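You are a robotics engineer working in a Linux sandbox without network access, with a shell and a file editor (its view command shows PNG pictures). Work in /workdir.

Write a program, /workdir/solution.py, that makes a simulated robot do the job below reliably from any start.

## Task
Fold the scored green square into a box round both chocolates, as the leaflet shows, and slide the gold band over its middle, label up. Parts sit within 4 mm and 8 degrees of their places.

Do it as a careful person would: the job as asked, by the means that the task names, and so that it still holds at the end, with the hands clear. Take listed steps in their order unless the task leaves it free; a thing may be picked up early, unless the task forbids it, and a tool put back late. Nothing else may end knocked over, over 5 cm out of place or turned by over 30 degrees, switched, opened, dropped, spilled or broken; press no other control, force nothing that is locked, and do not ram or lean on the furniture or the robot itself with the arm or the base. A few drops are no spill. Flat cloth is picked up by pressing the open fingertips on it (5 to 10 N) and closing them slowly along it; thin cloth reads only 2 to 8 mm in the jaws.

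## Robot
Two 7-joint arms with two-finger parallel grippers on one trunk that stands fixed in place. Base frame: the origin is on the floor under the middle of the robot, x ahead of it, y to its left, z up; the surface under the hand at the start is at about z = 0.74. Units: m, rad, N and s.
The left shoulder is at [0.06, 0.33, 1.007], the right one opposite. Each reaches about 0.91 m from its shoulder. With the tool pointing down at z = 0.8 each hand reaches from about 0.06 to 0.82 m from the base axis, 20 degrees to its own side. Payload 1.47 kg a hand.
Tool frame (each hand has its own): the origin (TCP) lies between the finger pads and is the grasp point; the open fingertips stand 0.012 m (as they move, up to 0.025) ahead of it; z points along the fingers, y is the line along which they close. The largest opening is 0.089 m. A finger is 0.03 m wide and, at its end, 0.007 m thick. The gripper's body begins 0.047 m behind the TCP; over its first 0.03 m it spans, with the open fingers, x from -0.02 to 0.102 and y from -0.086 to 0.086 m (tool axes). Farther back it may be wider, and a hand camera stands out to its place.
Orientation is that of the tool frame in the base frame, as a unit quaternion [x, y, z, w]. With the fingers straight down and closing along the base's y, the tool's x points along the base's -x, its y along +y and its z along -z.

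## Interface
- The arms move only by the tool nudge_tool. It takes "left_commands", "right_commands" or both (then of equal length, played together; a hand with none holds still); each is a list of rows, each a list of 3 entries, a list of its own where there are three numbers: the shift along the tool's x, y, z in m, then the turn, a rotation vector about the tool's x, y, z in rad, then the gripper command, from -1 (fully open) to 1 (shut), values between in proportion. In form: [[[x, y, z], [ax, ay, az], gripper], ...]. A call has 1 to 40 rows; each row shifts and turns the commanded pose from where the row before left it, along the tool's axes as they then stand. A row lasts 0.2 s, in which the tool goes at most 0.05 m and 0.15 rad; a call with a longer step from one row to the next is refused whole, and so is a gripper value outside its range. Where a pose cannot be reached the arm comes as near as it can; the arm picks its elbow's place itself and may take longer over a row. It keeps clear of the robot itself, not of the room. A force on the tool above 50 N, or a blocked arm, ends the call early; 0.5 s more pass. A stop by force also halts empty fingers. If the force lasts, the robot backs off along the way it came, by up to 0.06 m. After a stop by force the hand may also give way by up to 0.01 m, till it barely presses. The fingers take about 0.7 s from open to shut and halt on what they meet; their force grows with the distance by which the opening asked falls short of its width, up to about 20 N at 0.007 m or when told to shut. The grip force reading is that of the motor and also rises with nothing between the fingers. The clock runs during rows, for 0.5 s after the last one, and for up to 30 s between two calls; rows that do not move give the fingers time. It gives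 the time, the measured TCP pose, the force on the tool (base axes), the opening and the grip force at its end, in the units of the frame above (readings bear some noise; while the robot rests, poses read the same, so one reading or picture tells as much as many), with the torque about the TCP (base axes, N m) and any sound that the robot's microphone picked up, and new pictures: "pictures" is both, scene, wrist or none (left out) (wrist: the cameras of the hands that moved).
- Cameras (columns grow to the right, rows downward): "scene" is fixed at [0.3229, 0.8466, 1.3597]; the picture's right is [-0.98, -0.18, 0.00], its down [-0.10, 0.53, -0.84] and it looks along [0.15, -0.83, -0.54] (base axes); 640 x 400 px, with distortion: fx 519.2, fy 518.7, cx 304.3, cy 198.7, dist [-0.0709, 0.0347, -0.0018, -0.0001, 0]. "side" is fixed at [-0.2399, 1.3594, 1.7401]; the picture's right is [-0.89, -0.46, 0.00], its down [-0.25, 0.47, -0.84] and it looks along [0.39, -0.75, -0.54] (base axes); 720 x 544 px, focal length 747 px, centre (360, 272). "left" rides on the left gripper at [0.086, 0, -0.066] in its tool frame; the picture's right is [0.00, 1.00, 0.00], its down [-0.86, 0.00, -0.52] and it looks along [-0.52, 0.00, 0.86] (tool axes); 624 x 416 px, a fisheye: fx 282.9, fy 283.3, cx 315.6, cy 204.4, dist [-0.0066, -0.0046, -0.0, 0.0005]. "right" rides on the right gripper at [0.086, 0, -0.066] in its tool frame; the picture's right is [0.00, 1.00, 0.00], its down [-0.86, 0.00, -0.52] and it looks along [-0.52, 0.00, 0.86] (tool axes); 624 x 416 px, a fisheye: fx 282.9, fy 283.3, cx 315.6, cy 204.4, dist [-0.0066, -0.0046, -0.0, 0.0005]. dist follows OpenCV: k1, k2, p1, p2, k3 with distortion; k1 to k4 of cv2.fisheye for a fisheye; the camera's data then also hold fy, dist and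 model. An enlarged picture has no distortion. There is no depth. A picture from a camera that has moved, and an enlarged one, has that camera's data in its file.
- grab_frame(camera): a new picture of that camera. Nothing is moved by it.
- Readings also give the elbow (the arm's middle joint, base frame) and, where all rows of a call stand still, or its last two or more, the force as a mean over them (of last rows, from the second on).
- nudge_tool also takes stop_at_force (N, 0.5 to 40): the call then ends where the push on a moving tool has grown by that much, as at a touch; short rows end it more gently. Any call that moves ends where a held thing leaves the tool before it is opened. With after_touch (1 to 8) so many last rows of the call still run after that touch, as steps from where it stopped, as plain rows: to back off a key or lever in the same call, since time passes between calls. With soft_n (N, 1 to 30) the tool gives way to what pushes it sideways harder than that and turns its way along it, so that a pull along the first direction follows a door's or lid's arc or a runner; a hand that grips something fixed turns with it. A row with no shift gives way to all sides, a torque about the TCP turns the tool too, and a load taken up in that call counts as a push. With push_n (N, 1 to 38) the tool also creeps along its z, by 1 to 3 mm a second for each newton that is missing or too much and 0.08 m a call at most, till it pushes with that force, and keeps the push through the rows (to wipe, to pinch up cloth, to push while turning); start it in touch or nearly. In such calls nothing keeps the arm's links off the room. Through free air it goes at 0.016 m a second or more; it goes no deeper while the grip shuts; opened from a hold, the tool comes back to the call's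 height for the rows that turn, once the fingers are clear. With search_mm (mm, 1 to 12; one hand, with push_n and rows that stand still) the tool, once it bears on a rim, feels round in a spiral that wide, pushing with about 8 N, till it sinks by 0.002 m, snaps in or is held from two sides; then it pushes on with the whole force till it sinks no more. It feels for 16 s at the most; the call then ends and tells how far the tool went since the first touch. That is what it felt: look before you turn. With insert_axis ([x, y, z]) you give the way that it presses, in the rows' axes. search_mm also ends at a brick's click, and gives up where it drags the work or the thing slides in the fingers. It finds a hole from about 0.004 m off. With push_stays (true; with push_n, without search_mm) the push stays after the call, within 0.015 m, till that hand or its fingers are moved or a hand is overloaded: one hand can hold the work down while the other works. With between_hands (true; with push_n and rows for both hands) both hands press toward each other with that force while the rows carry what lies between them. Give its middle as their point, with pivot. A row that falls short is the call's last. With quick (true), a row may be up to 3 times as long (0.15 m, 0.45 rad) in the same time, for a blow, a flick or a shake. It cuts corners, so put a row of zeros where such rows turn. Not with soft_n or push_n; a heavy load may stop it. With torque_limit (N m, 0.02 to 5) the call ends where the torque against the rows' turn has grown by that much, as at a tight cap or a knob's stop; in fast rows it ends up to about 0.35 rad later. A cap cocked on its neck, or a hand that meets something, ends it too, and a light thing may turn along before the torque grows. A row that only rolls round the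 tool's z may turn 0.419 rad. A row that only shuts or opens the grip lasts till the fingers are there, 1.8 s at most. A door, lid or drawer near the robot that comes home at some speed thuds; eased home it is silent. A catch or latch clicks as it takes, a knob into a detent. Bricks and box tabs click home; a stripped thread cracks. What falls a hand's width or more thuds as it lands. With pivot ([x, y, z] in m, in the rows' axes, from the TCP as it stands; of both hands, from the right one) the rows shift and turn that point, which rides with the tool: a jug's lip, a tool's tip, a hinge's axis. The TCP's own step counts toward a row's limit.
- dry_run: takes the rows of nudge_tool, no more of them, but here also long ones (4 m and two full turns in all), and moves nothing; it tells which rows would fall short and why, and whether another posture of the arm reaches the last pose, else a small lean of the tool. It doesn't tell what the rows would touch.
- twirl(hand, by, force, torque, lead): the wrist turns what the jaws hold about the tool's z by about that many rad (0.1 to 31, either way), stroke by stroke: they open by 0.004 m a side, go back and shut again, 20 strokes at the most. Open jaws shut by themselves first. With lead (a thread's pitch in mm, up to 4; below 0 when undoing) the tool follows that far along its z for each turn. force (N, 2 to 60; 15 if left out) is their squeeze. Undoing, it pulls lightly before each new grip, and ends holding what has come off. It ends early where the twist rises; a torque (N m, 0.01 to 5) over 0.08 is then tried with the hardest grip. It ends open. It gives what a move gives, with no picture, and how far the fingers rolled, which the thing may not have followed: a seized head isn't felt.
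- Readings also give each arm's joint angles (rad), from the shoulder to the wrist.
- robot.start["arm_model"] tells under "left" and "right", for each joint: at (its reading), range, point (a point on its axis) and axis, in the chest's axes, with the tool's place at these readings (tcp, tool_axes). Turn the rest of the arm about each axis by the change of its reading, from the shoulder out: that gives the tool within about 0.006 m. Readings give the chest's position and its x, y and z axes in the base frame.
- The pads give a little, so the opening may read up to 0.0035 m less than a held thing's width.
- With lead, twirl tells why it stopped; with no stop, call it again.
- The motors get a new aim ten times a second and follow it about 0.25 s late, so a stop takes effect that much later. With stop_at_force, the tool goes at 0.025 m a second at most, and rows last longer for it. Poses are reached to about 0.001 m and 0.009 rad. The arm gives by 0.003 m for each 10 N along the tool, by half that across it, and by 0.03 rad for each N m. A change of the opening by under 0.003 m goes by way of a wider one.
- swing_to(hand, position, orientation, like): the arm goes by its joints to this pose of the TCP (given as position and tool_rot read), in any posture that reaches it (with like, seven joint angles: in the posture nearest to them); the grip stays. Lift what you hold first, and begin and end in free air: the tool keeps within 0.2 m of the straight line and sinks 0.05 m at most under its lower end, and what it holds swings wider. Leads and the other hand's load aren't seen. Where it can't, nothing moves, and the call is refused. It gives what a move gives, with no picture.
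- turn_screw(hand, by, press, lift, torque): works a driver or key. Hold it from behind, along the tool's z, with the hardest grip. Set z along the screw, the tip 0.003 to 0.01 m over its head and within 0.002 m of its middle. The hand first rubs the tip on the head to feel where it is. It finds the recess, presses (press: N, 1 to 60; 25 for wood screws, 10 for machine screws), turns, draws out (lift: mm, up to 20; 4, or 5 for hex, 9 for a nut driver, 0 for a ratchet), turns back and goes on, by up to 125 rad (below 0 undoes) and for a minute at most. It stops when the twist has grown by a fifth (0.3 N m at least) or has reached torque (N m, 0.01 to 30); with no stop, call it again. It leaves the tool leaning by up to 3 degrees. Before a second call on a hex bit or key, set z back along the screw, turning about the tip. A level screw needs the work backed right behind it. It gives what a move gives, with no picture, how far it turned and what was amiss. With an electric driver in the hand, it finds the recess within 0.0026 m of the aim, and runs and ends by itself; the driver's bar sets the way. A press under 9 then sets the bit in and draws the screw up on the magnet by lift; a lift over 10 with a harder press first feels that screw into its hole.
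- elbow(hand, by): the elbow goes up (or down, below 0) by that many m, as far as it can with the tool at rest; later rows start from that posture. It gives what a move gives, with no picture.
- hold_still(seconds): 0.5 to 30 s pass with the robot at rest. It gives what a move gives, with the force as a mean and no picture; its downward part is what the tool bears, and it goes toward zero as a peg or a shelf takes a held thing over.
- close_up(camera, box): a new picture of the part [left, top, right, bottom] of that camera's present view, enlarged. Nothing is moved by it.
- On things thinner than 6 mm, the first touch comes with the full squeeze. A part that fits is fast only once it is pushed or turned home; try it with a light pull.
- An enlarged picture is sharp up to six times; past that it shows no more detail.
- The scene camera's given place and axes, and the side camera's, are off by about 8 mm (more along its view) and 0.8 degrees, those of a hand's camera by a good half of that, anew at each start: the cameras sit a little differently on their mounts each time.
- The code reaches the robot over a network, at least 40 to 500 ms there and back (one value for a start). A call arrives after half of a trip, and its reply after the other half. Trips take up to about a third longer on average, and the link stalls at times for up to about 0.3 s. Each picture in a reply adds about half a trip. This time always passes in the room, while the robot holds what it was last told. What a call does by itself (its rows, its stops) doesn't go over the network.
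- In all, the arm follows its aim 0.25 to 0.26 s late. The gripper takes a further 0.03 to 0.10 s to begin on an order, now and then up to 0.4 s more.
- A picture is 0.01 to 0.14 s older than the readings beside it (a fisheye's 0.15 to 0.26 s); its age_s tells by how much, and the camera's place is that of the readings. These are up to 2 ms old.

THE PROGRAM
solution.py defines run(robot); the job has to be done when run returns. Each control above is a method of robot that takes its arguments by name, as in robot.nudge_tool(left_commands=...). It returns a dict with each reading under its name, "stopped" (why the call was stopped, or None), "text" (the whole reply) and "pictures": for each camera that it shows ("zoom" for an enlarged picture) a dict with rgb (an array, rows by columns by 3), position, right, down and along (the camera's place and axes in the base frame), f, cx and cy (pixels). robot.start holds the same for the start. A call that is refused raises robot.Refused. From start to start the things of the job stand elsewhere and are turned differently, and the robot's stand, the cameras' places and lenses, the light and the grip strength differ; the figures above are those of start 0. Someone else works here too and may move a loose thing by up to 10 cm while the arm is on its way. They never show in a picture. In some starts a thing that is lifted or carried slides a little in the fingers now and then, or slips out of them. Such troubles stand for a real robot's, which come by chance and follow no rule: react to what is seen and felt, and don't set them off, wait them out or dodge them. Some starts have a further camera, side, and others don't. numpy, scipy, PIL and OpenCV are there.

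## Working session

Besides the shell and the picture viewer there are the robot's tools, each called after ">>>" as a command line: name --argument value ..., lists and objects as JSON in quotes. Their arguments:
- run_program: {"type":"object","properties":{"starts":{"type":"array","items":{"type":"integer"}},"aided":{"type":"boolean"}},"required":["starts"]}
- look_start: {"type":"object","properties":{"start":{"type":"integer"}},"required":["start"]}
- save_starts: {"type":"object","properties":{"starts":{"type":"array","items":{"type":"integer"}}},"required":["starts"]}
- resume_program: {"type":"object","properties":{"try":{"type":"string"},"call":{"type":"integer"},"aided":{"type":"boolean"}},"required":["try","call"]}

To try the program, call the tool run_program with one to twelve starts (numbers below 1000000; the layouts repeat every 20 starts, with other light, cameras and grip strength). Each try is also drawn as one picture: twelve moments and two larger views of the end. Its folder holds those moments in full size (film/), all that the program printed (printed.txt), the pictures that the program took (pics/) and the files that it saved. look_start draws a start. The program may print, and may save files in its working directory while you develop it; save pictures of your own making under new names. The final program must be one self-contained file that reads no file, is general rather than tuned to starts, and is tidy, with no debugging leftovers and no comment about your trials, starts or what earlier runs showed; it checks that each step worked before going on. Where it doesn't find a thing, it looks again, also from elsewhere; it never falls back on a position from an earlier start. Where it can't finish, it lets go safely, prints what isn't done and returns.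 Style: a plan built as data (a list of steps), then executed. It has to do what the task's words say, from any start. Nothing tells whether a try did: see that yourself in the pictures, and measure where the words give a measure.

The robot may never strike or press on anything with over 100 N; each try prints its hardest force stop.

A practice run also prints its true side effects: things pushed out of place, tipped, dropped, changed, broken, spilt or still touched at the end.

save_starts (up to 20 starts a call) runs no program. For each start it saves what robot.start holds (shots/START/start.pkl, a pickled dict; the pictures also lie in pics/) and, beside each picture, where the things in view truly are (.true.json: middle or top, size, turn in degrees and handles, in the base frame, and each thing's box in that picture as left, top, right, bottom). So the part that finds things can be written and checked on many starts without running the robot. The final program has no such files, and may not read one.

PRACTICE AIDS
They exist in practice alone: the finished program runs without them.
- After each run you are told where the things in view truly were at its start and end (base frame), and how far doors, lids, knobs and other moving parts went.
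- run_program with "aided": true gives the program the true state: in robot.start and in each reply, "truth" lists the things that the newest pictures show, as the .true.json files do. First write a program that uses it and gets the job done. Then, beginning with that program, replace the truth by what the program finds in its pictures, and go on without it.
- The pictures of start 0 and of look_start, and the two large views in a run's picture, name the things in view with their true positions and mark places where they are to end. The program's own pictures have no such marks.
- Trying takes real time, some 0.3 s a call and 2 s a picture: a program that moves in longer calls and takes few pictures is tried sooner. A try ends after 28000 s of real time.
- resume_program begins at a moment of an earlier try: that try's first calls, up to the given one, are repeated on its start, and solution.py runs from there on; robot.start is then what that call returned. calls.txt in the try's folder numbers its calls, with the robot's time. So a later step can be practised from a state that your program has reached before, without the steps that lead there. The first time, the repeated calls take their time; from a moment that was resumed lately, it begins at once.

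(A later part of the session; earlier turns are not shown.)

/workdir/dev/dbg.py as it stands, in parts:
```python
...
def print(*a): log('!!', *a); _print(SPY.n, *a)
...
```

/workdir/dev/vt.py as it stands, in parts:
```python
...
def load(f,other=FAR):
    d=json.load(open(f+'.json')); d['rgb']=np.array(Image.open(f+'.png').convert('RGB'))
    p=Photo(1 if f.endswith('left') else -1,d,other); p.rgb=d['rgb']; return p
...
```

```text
truly, at the end (base frame, m): scored green square middle [0.422, 0.305, 0.742], turned 104.0 degrees; gold paper band middle [0.421, 0.307, 0.758], turned 103.0 degrees; round chocolate middle [0.417, 0.324, 0.751], turned -8.0 degrees; scored green square left point middle [0.43, 0.273, 0.768], turned to 87.5 degrees (shut 90.0, open 0.0); scored green square left wall middle [0.433, 0.262, 0.755], turned to 90.2 degrees (shut 90.0, open 0.0); scored green square right point middle [0.414, 0.337, 0.768], turned to 85.0 degrees (shut 90.0, open 0.0); scored green square right wall middle [0.411, 0.348, 0.755], turned to 92.6 degrees (shut 90.0, open 0.0); scored green square left back tab middle [0.401, 0.263, 0.752], turned to 89.7 degrees (shut 90.0, open 0.0); scored green square right front tab middle [0.443, 0.347, 0.752], turned to 89.8 degrees (shut 90.0, open 0.0); scored green square left front tab middle [0.46, 0.278, 0.752], turned to 89.9 degrees (shut 90.0, open 0.0); scored green square right back tab middle [0.384, 0.332, 0.752], turned to 89.6 degrees (shut 90.0, open 0.0); scored green square back point middle [0.406, 0.301, 0.77], turned to 87.5 degrees (shut 90.0, open 0.0); scored green square front point middle [0.438, 0.309, 0.771], turned to 82.9 degrees (shut 86.0, open 0.0); scored green square back wall middle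 [0.391, 0.297, 0.755], turned to 91.0 degrees (shut 90.0, open 0.0); scored green square front wall middle [0.453, 0.313, 0.755], turned to 91.0 degrees (shut 90.0, open 0.0); swap box leaflet middle [0.702, 0.164, 0.873], turned -96.0 degrees
truly, parts that move: scored green square left point turns from 90 (shut) to 0 (open) degrees: 16 at the start, 16 to 107.4 on the way, 87.5 at the end; scored green square left front tab turns from 90 (shut) to 0 (open) degrees: 22 at the start, 22 to 144.4 on the way, 89.9 at the end; scored green square left wall turns from 90 (shut) to 0 (open) degrees: 8.9 at the start, 3.4 to 96.3 on the way, 90.2 at the end; scored green square front point turns from 86 (shut) to 0 (open) degrees: 16 at the start, -7.1 to 87.8 on the way, 82.9 at the end; scored green square left back tab turns from 90 (shut) to 0 (open) degrees: 22 at the start, 22 to 138.4 on the way, 89.7 at the end; scored green square front wall turns from 90 (shut) to 0 (open) degrees: 9 at the start, 2.1 to 133.3 on the way, 91 at the end; scored green square back point turns from 90 (shut) to 0 (open) degrees: 16 at the start, -2.1 to 90.5 on the way, 87.5 at the end; scored green square back wall turns from 90 (shut) to 0 (open) degrees: 9 at the start, 1.9 to 129.4 on the way, 91 at the end
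lay in the first chocolate: the chocolate moved while the hand came down
The box is folded round both chocolates, with the band on its middle.

start 78: the program ran to its end; ended at 957 s after 537 calls; force stops 0; side effects: none; picture: runs/055_start78/film.png
truly, at the start (base frame, m): scored green square middle [0.4, 0.193, 0.741], turned 87.0 degrees; gold paper band middle [0.293, -0.148, 0.764], turned 123.0 degrees; round chocolate middle [0.322, 0.027, 0.749], turned -36.0 degrees; round chocolate middle [0.492, -0.108, 0.753], turned 76.0 degrees; swap trimmings board middle [0.387, -0.102, 0.743], turned -90.0 degrees; scored green square front point middle [0.473, 0.189, 0.751], turned to 16.0 degrees (shut 86.0, open 0.0); scored green square left front tab middle [0.436, 0.136, 0.746], turned to 22.0 degrees (shut 90.0, open 0.0); scored green square front wall middle [0.446, 0.19, 0.743], turned to 9.0 degrees (shut 90.0, open 0.0); scored green square left point middle [0.396, 0.112, 0.749], turned to 16.0 degrees (shut 90.0, open 0.0); scored green square left wall middle [0.397, 0.135, 0.743], turned to 8.9 degrees (shut 90.0, open 0.0); scored green square right front tab middle [0.442, 0.246, 0.746], turned to 22.0 degrees (shut 90.0, open 0.0); scored green square left back tab middle [0.359, 0.14, 0.746], turned to 22.0 degrees (shut 90.0, open 0.0); scored green square back wall middle [0.355, 0.196, 0.743], turned to 9.0 degrees (shut 90.0, open 0.0); scored green square back point middle [0.328, 0.197, 0.751], turned to 16.0 degrees (shut 90.0, open 0.0); scored green square right wall middle [0.404, 0.251, 0.743], turned to 8.9 degrees (shut 90.0, open 0.0); scored green square right point middle [0.405, 0.274, 0.749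], turned to 16.0 degrees (shut 90.0, open 0.0)
truly, at the end (base frame, m): scored green square middle [0.417, 0.309, 0.742], turned 102.0 degrees; gold paper band middle [0.417, 0.31, 0.758], turned 102.0 degrees; round chocolate middle [0.412, 0.329, 0.751], turned 6.0 degrees; round chocolate middle [0.42, 0.287, 0.751], turned 97.0 degrees; scored green square right point middle [0.409, 0.341, 0.768], turned to 86.8 degrees (shut 90.0, open 0.0); scored green square right wall middle [0.407, 0.353, 0.755], turned to 90.9 degrees (shut 90.0, open 0.0); scored green square left point middle [0.424, 0.276, 0.768], turned to 87.8 degrees (shut 90.0, open 0.0); scored green square left wall middle [0.426, 0.265, 0.755], turned to 89.9 degrees (shut 90.0, open 0.0); scored green square right front tab middle [0.439, 0.351, 0.752], turned to 89.6 degrees (shut 90.0, open 0.0); scored green square left front tab middle [0.454, 0.28, 0.753], turned to 89.6 degrees (shut 90.0, open 0.0); scored green square front point middle [0.433, 0.313, 0.771], turned to 82.9 degrees (shut 86.0, open 0.0); scored green square back point middle [0.4, 0.306, 0.77], turned to 87.5 degrees (shut 90.0, open 0.0); scored green square front wall middle [0.448, 0.316, 0.755], turned to 91.0 degrees (shut 90.0, open 0.0); scored green square back wall middle [0.386, 0.302, 0.755], turned to 91.0 degrees (shut 90.0, open 0.0); swap trimmings board middle [0.387, -0.102, 0.743], turned -90.0 degrees; swap box leaflet middle [0.734, 0.156, 0.873], turned -96.0 degrees
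truly, parts that move: scored green square front point turns from 86 (shut) to 0 (open) degrees: 16 at the start, 12.3 to 87.9 on the way, 82.9 at the end; scored green square left front tab turns from 90 (shut) to 0 (open) degrees: 22 at the start, 22 to 135.6 on the way, 89.6 at the end; scored green square front wall turns from 90 (shut) to 0 (open) degrees: 9 at the start, 2 to 125.3 on the way, 91 at the end; scored green square left point turns from 90 (shut) to 0 (open) degrees: 16 at the start, 16 to 109.9 on the way, 87.8 at the end; scored green square left wall turns from 90 (shut) to 0 (open) degrees: 8.9 at the start, 3.8 to 96.3 on the way, 89.9 at the end; scored green square right front tab turns from 90 (shut) to 0 (open) degrees: 22 at the start, 22 to 135.6 on the way, 89.6 at the end; scored green square left back tab turns from 90 (shut) to 0 (open) degrees: 22 at the start, 22 to 139.6 on the way, 89.7 at the end; scored green square back wall turns from 90 (shut) to 0 (open) degrees: 9 at the start, 2 to 130.3 on the way, 91 at the end
square the ends and check the box: the walls do not stand square
The box is folded round both chocolates, with the band on its middle.

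start 79: the program ran to its end; ended at 1086 s after 612 calls; force stops 0; side effects: none; picture: runs/055_start79/film.png
truly, at the start (base frame, m): scored green square middle [0.411, 0.17, 0.741], turned 172.0 degrees; gold paper band middle [0.558, 0.17, 0.758], turned -38.0 degrees; round chocolate middle [0.366, -0.128, 0.752], turned 109.0 degrees; round chocolate middle [0.529, -0.181, 0.749], turned -172.0 degrees; scored green square front point middle [0.422, 0.243, 0.751], turned to 16.0 degrees (shut 86.0, open 0.0); swap trimmings board middle [0.471, -0.061, 0.743], turned -85.0 degrees; scored green square right front tab middle [0.362, 0.217, 0.746], turned to 22.0 degrees (shut 90.0, open 0.0); scored green square front wall middle [0.418, 0.216, 0.743], turned to 9.0 degrees (shut 90.0, open 0.0); scored green square right point middle [0.331, 0.182, 0.749], turned to 16.0 degrees (shut 90.0, open 0.0); scored green square right wall middle [0.354, 0.179, 0.743], turned to 8.9 degrees (shut 90.0, open 0.0); scored green square left front tab middle [0.472, 0.2, 0.746], turned to 22.0 degrees (shut 90.0, open 0.0); scored green square right back tab middle [0.351, 0.14, 0.746], turned to 22.0 degrees (shut 90.0, open 0.0); scored green square left wall middle [0.468, 0.162, 0.743], turned to 8.9 degrees (shut 90.0, open 0.0); scored green square left point middle [0.491, 0.158, 0.749], turned to 16.0 degrees (shut 90.0, open 0.0); scored green square back wall middle [0.404, 0.125, 0.743], turned to 9.0 degrees (shut 90.0, open 0.0); scored green square back point middle [0.4, 0.098, 0.751], turned to 16.0 degrees (shut 90.0, open 0.0)
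truly, at the end (base frame, m): scored green square middle [0.419, 0.308, 0.742], turned 107.0 degrees; gold paper band middle [0.419, 0.309, 0.758], turned -73.0 degrees; round chocolate middle [0.412, 0.329, 0.751], turned 115.0 degrees; round chocolate middle [0.426, 0.286, 0.751], turned -144.0 degrees; scored green square right point middle [0.409, 0.339, 0.768], turned to 87.2 degrees (shut 90.0, open 0.0); scored green square right wall middle [0.406, 0.351, 0.755], turned to 90.5 degrees (shut 90.0, open 0.0); scored green square left point middle [0.429, 0.276, 0.768], turned to 87.1 degrees (shut 90.0, open 0.0); scored green square left wall middle [0.432, 0.265, 0.755], turned to 90.6 degrees (shut 90.0, open 0.0); scored green square right front tab middle [0.438, 0.351, 0.752], turned to 89.7 degrees (shut 90.0, open 0.0); scored green square left back tab middle [0.401, 0.264, 0.752], turned to 89.6 degrees (shut 90.0, open 0.0); scored green square right back tab middle [0.379, 0.333, 0.752], turned to 89.6 degrees (shut 90.0, open 0.0); scored green square left front tab middle [0.459, 0.282, 0.752], turned to 89.6 degrees (shut 90.0, open 0.0); scored green square front point middle [0.435, 0.313, 0.771], turned to 82.9 degrees (shut 86.0, open 0.0); scored green square back point middle [0.403, 0.303, 0.77], turned to 87.5 degrees (shut 90.0, open 0.0); scored green square front wall middle [0.449, 0.317, 0.755], turned to 91.0 degrees (shut 90.0, open 0.0); scored green square back wall middle [0.389, 0.298, 0.755], turned to 91.0 degrees (shut 90.0, open 0.0)
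truly, parts that move: scored green square front point turns from 86 (shut) to 0 (open) degrees: 16 at the start, 5.2 to 88.8 on the way, 82.9 at the end; scored green square right front tab turns from 90 (shut) to 0 (open) degrees: 22 at the start, 22 to 138.5 on the way, 89.7 at the end; scored green square front wall turns from 90 (shut) to 0 (open) degrees: 9 at the start, 0.8 to 128.4 on the way, 91 at the end; scored green square right point turns from 90 (shut) to 0 (open) degrees: 16 at the start, 16 to 109.4 on the way, 87.2 at the end; scored green square right wall turns from 90 (shut) to 0 (open) degrees: 8.9 at the start, 4.8 to 96.3 on the way, 90.5 at the end; scored green square left front tab turns from 90 (shut) to 0 (open) degrees: 22 at the start, 22 to 138.5 on the way, 89.6 at the end; scored green square right back tab turns from 90 (shut) to 0 (open) degrees: 22 at the start, 22 to 135.6 on the way, 89.6 at the end; scored green square left wall turns from 90 (shut) to 0 (open) degrees: 8.9 at the start, 3 to 96.4 on the way, 90.6 at the end
lay in the first chocolate: the chocolate moved while the hand came down
The box is folded round both chocolates, with the band on its middle.
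```

```bash
cd /workdir && ls runs/055_start77 runs/055_start77/film && ls runs/055_start77/pics | tail -14 && ls runs/055_start77/pics/*.png | wc -l; cmp solution.py dev/final_v3.py && echo same
```

```text
runs/055_start77:
calls.txt
film
film.png
pics
printed.txt
solution.py

runs/055_start77/film:
00_0s.png
01_36s.png
02_74s.png
03_122s.png
04_175s.png
05_256s.png
06_320s.png
07_452s.png
08_621s.png
09_767s.png
10_898s.png
11_999s.png
603_right.json
603_right.png
609_left.json
609_left.png
611_right.json
611_right.png
616_left.json
616_left.png
618_right.json
618_right.png
635_left.json
635_left.png
637_right.json
637_right.png
99
same
```

View /workdir/runs/055_start77/film.png

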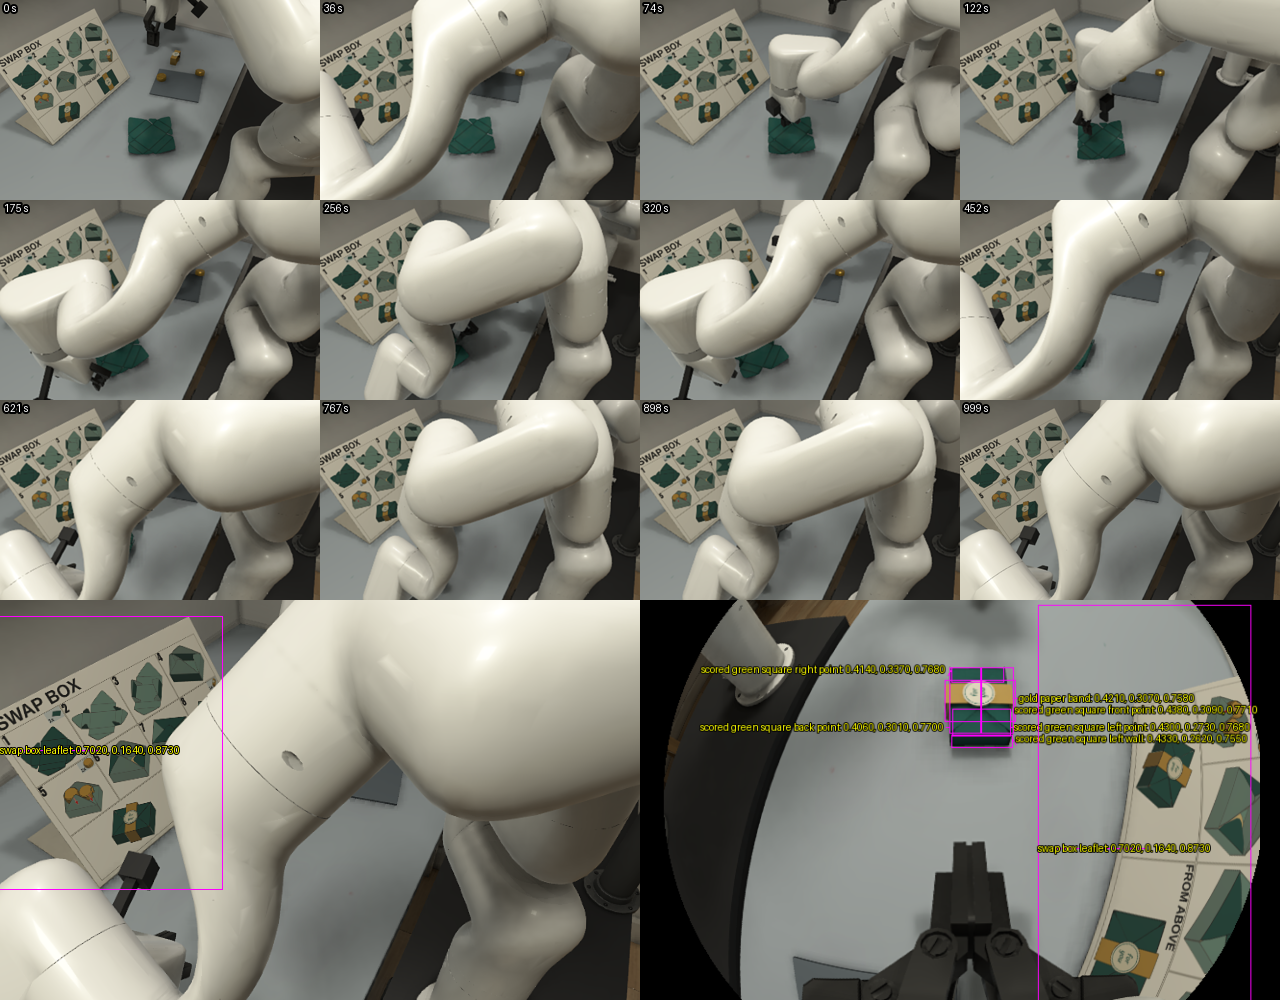

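```bash
cd /workdir && python3 - <<'E'
import glob, json, numpy as np, cv2
def crop(f, p=(0.419,0.308,0.76), r=75):
    d=json.load(open(f[:-4]+'.json')); im=cv2.imread(f)
    v=np.array(p)-np.array(d['position']); c=np.array([v@d['right'],v@d['down'],v@d['along']])
    th=np.arctan2(np.hypot(c[0],c[1]),c[2]); n=np.hypot(c[0],c[1])+1e-9
    u=d['cx']+d['f']*th*c[0]/n; w=d['cy']+d['f']*th*c[1]/n
    if not(0<u<624 and 0<w<416): return None
    o=cv2.resize(cv2.getRectSubPix(im,(2*r,2*r),(float(u),float(w))),(250,250),interpolation=cv2.INTER_CUBIC)
    return o
T=[]
for s in range(70,80):
    f=sorted(glob.glob(f'runs/055_start{s}/pics/*_right.png'))[-1]
    o=crop(f); cv2.putText(o,str(s),(5,20),0,.7,(0,255,255),2); T.append(o)
fs=sorted(glob.glob('runs/055_start77/pics/*.png'))
fs=[f for f in fs if 330<int(f.split('/')[-1][:3])<500]
C=[(f,crop(f)) for f in fs]; C=[c for c in C if c[1] is not None]
for i in np.linspace(0,len(C)-1,10).astype(int):
    o=C[i][1].copy(); cv2.putText(o,'77 '+C[i][0].split('/')[-1][:-4],(5,20),0,.6,(0,255,255),2); T.append(o)
cv2.imwrite('dev/ends_055.png',np.vstack([np.hstack(T[i:i+5]) for i in range(0,20,5)]))
E
```

```text
(no output)
```

View /workdir/dev/ends_055.png

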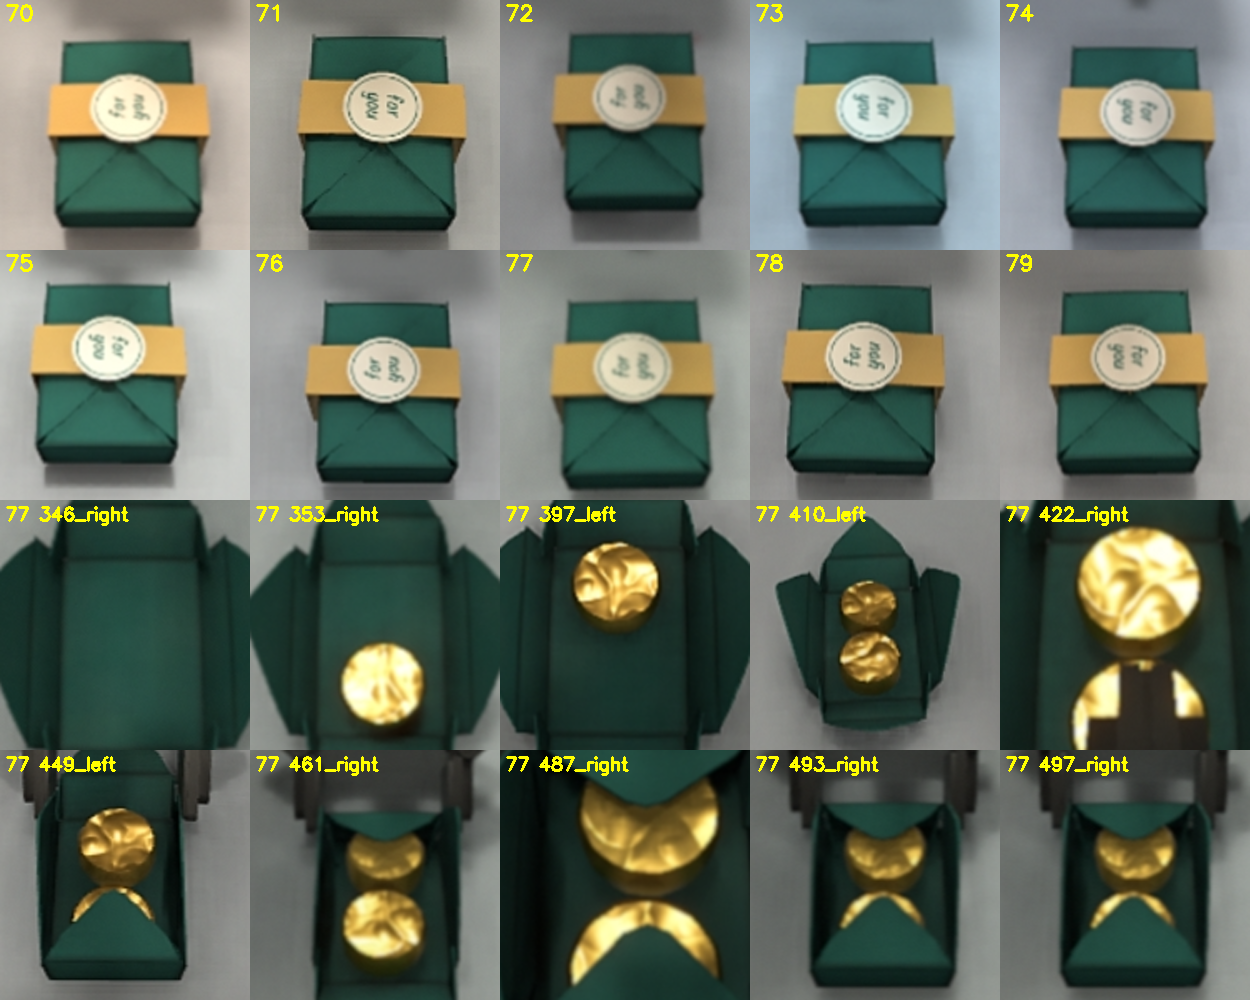

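```bash
cd /workdir && grep -niE "start [0-9]|trial|debug|earlier|todo|run [0-9]" solution.py; grep -n "#" solution.py | grep -v -- "-----" | head -20; grep -n "print(" solution.py; cmp solution.py runs/055_start70/solution.py && echo "same as tried"; head -3 runs/055_start76/calls.txt; grep -ciE "thud|slip|left the tool" runs/055_start7*/calls.txt
python3 - <<'E'
import glob, cv2, numpy as np
fs=sorted(glob.glob('runs/055_start76/pics/*_right.png'))
print([f.split('/')[-1][:3] for f in fs])
sel=[f for f in fs if int(f.split('/')[-1][:3])<110][-6:]+[f for f in fs if 520<int(f.split('/')[-1][:3])][:10]
T=[]
for f in sel[:16]:
    o=cv2.resize(cv2.imread(f),(312,208)); cv2.putText(o,f.split('/')[-1][:3],(5,20),0,.7,(0,255,255),2); T.append(o)
while len(T)%4: T.append(T[0]*0)
cv2.imwrite('dev/band_76.png',np.vstack([np.hstack(T[i:i+4]) for i in range(0,len(T),4)]))
E
```

```text
65:# The card's state is its place, its yaw, its height and twelve hinge angles. "End" panels are the
66:# short ones, on its +x or -x side; "side" panels are the long ones, on its +y or -y side.
1047:    # Nothing holds the walls but the band, so from here on one hand clamps the long walls.
1464:            print(f'{step.name}: {trouble}')
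1476:                    print(f'letting go: {trouble}')
1477:            print('Not done:', '; '.join(rest.name for rest in PLAN[number:]))
1479:    print('The box is folded round both chocolates, with the band on its middle.')
same as tried
1 2.4 s nudge_tool
2 3.3 s nudge_tool
3 6.3 s swing_to
runs/055_start70/calls.txt:0
runs/055_start71/calls.txt:0
runs/055_start72/calls.txt:0
runs/055_start73/calls.txt:0
runs/055_start74/calls.txt:0
runs/055_start75/calls.txt:0
runs/055_start76/calls.txt:0
runs/055_start77/calls.txt:0
runs/055_start78/calls.txt:0
runs/055_start79/calls.txt:0
['000', '010', '013', '017', '038', '042', '045', '049', '053', '169', '180', '188', '196', '258', '270', '277', '283', '293', '299', '332', '338', '341', '349', '355', '395', '405', '422', '434', '444', '473', '479', '483', '501', '505', '512', '515', '521', '524', '527', '534', '540', '543', '556', '559', '569', '599', '605', '611', '618', '626', '645']
```

View /workdir/dev/band_76.png

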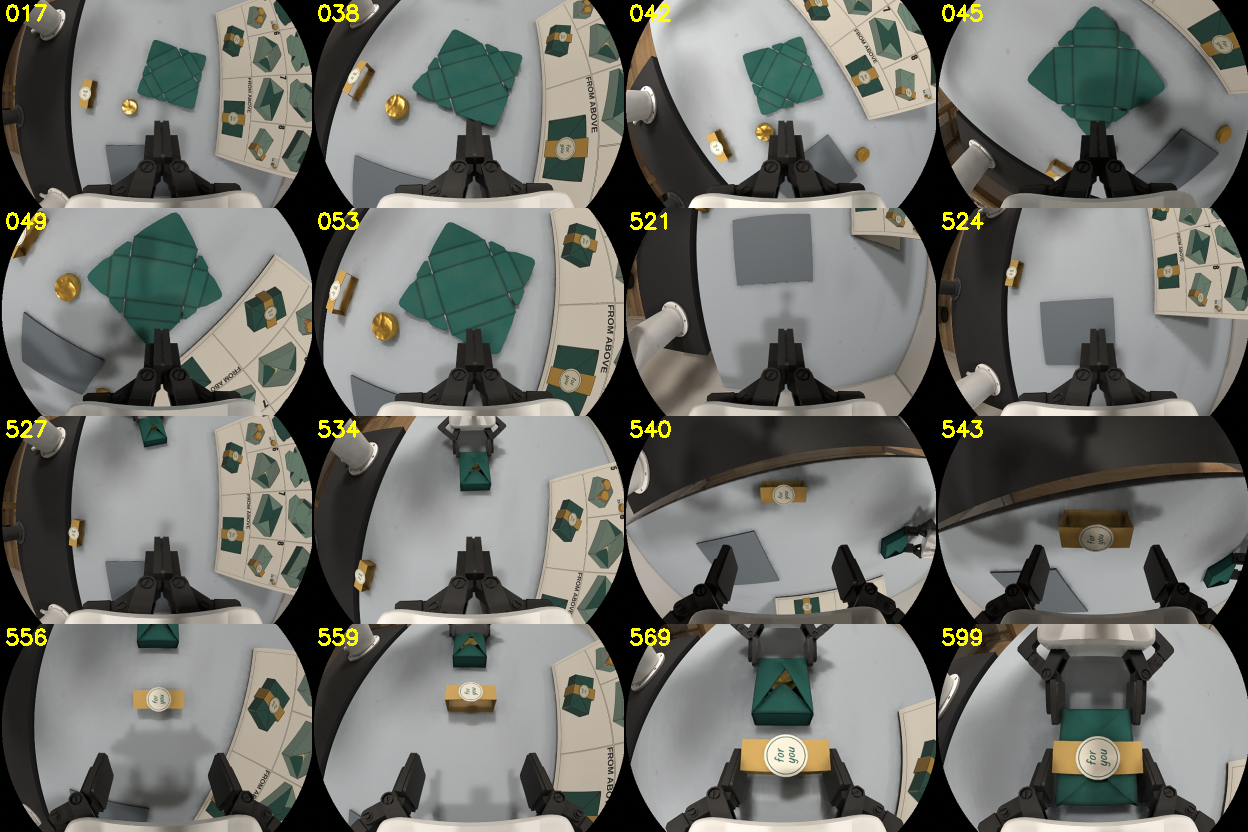

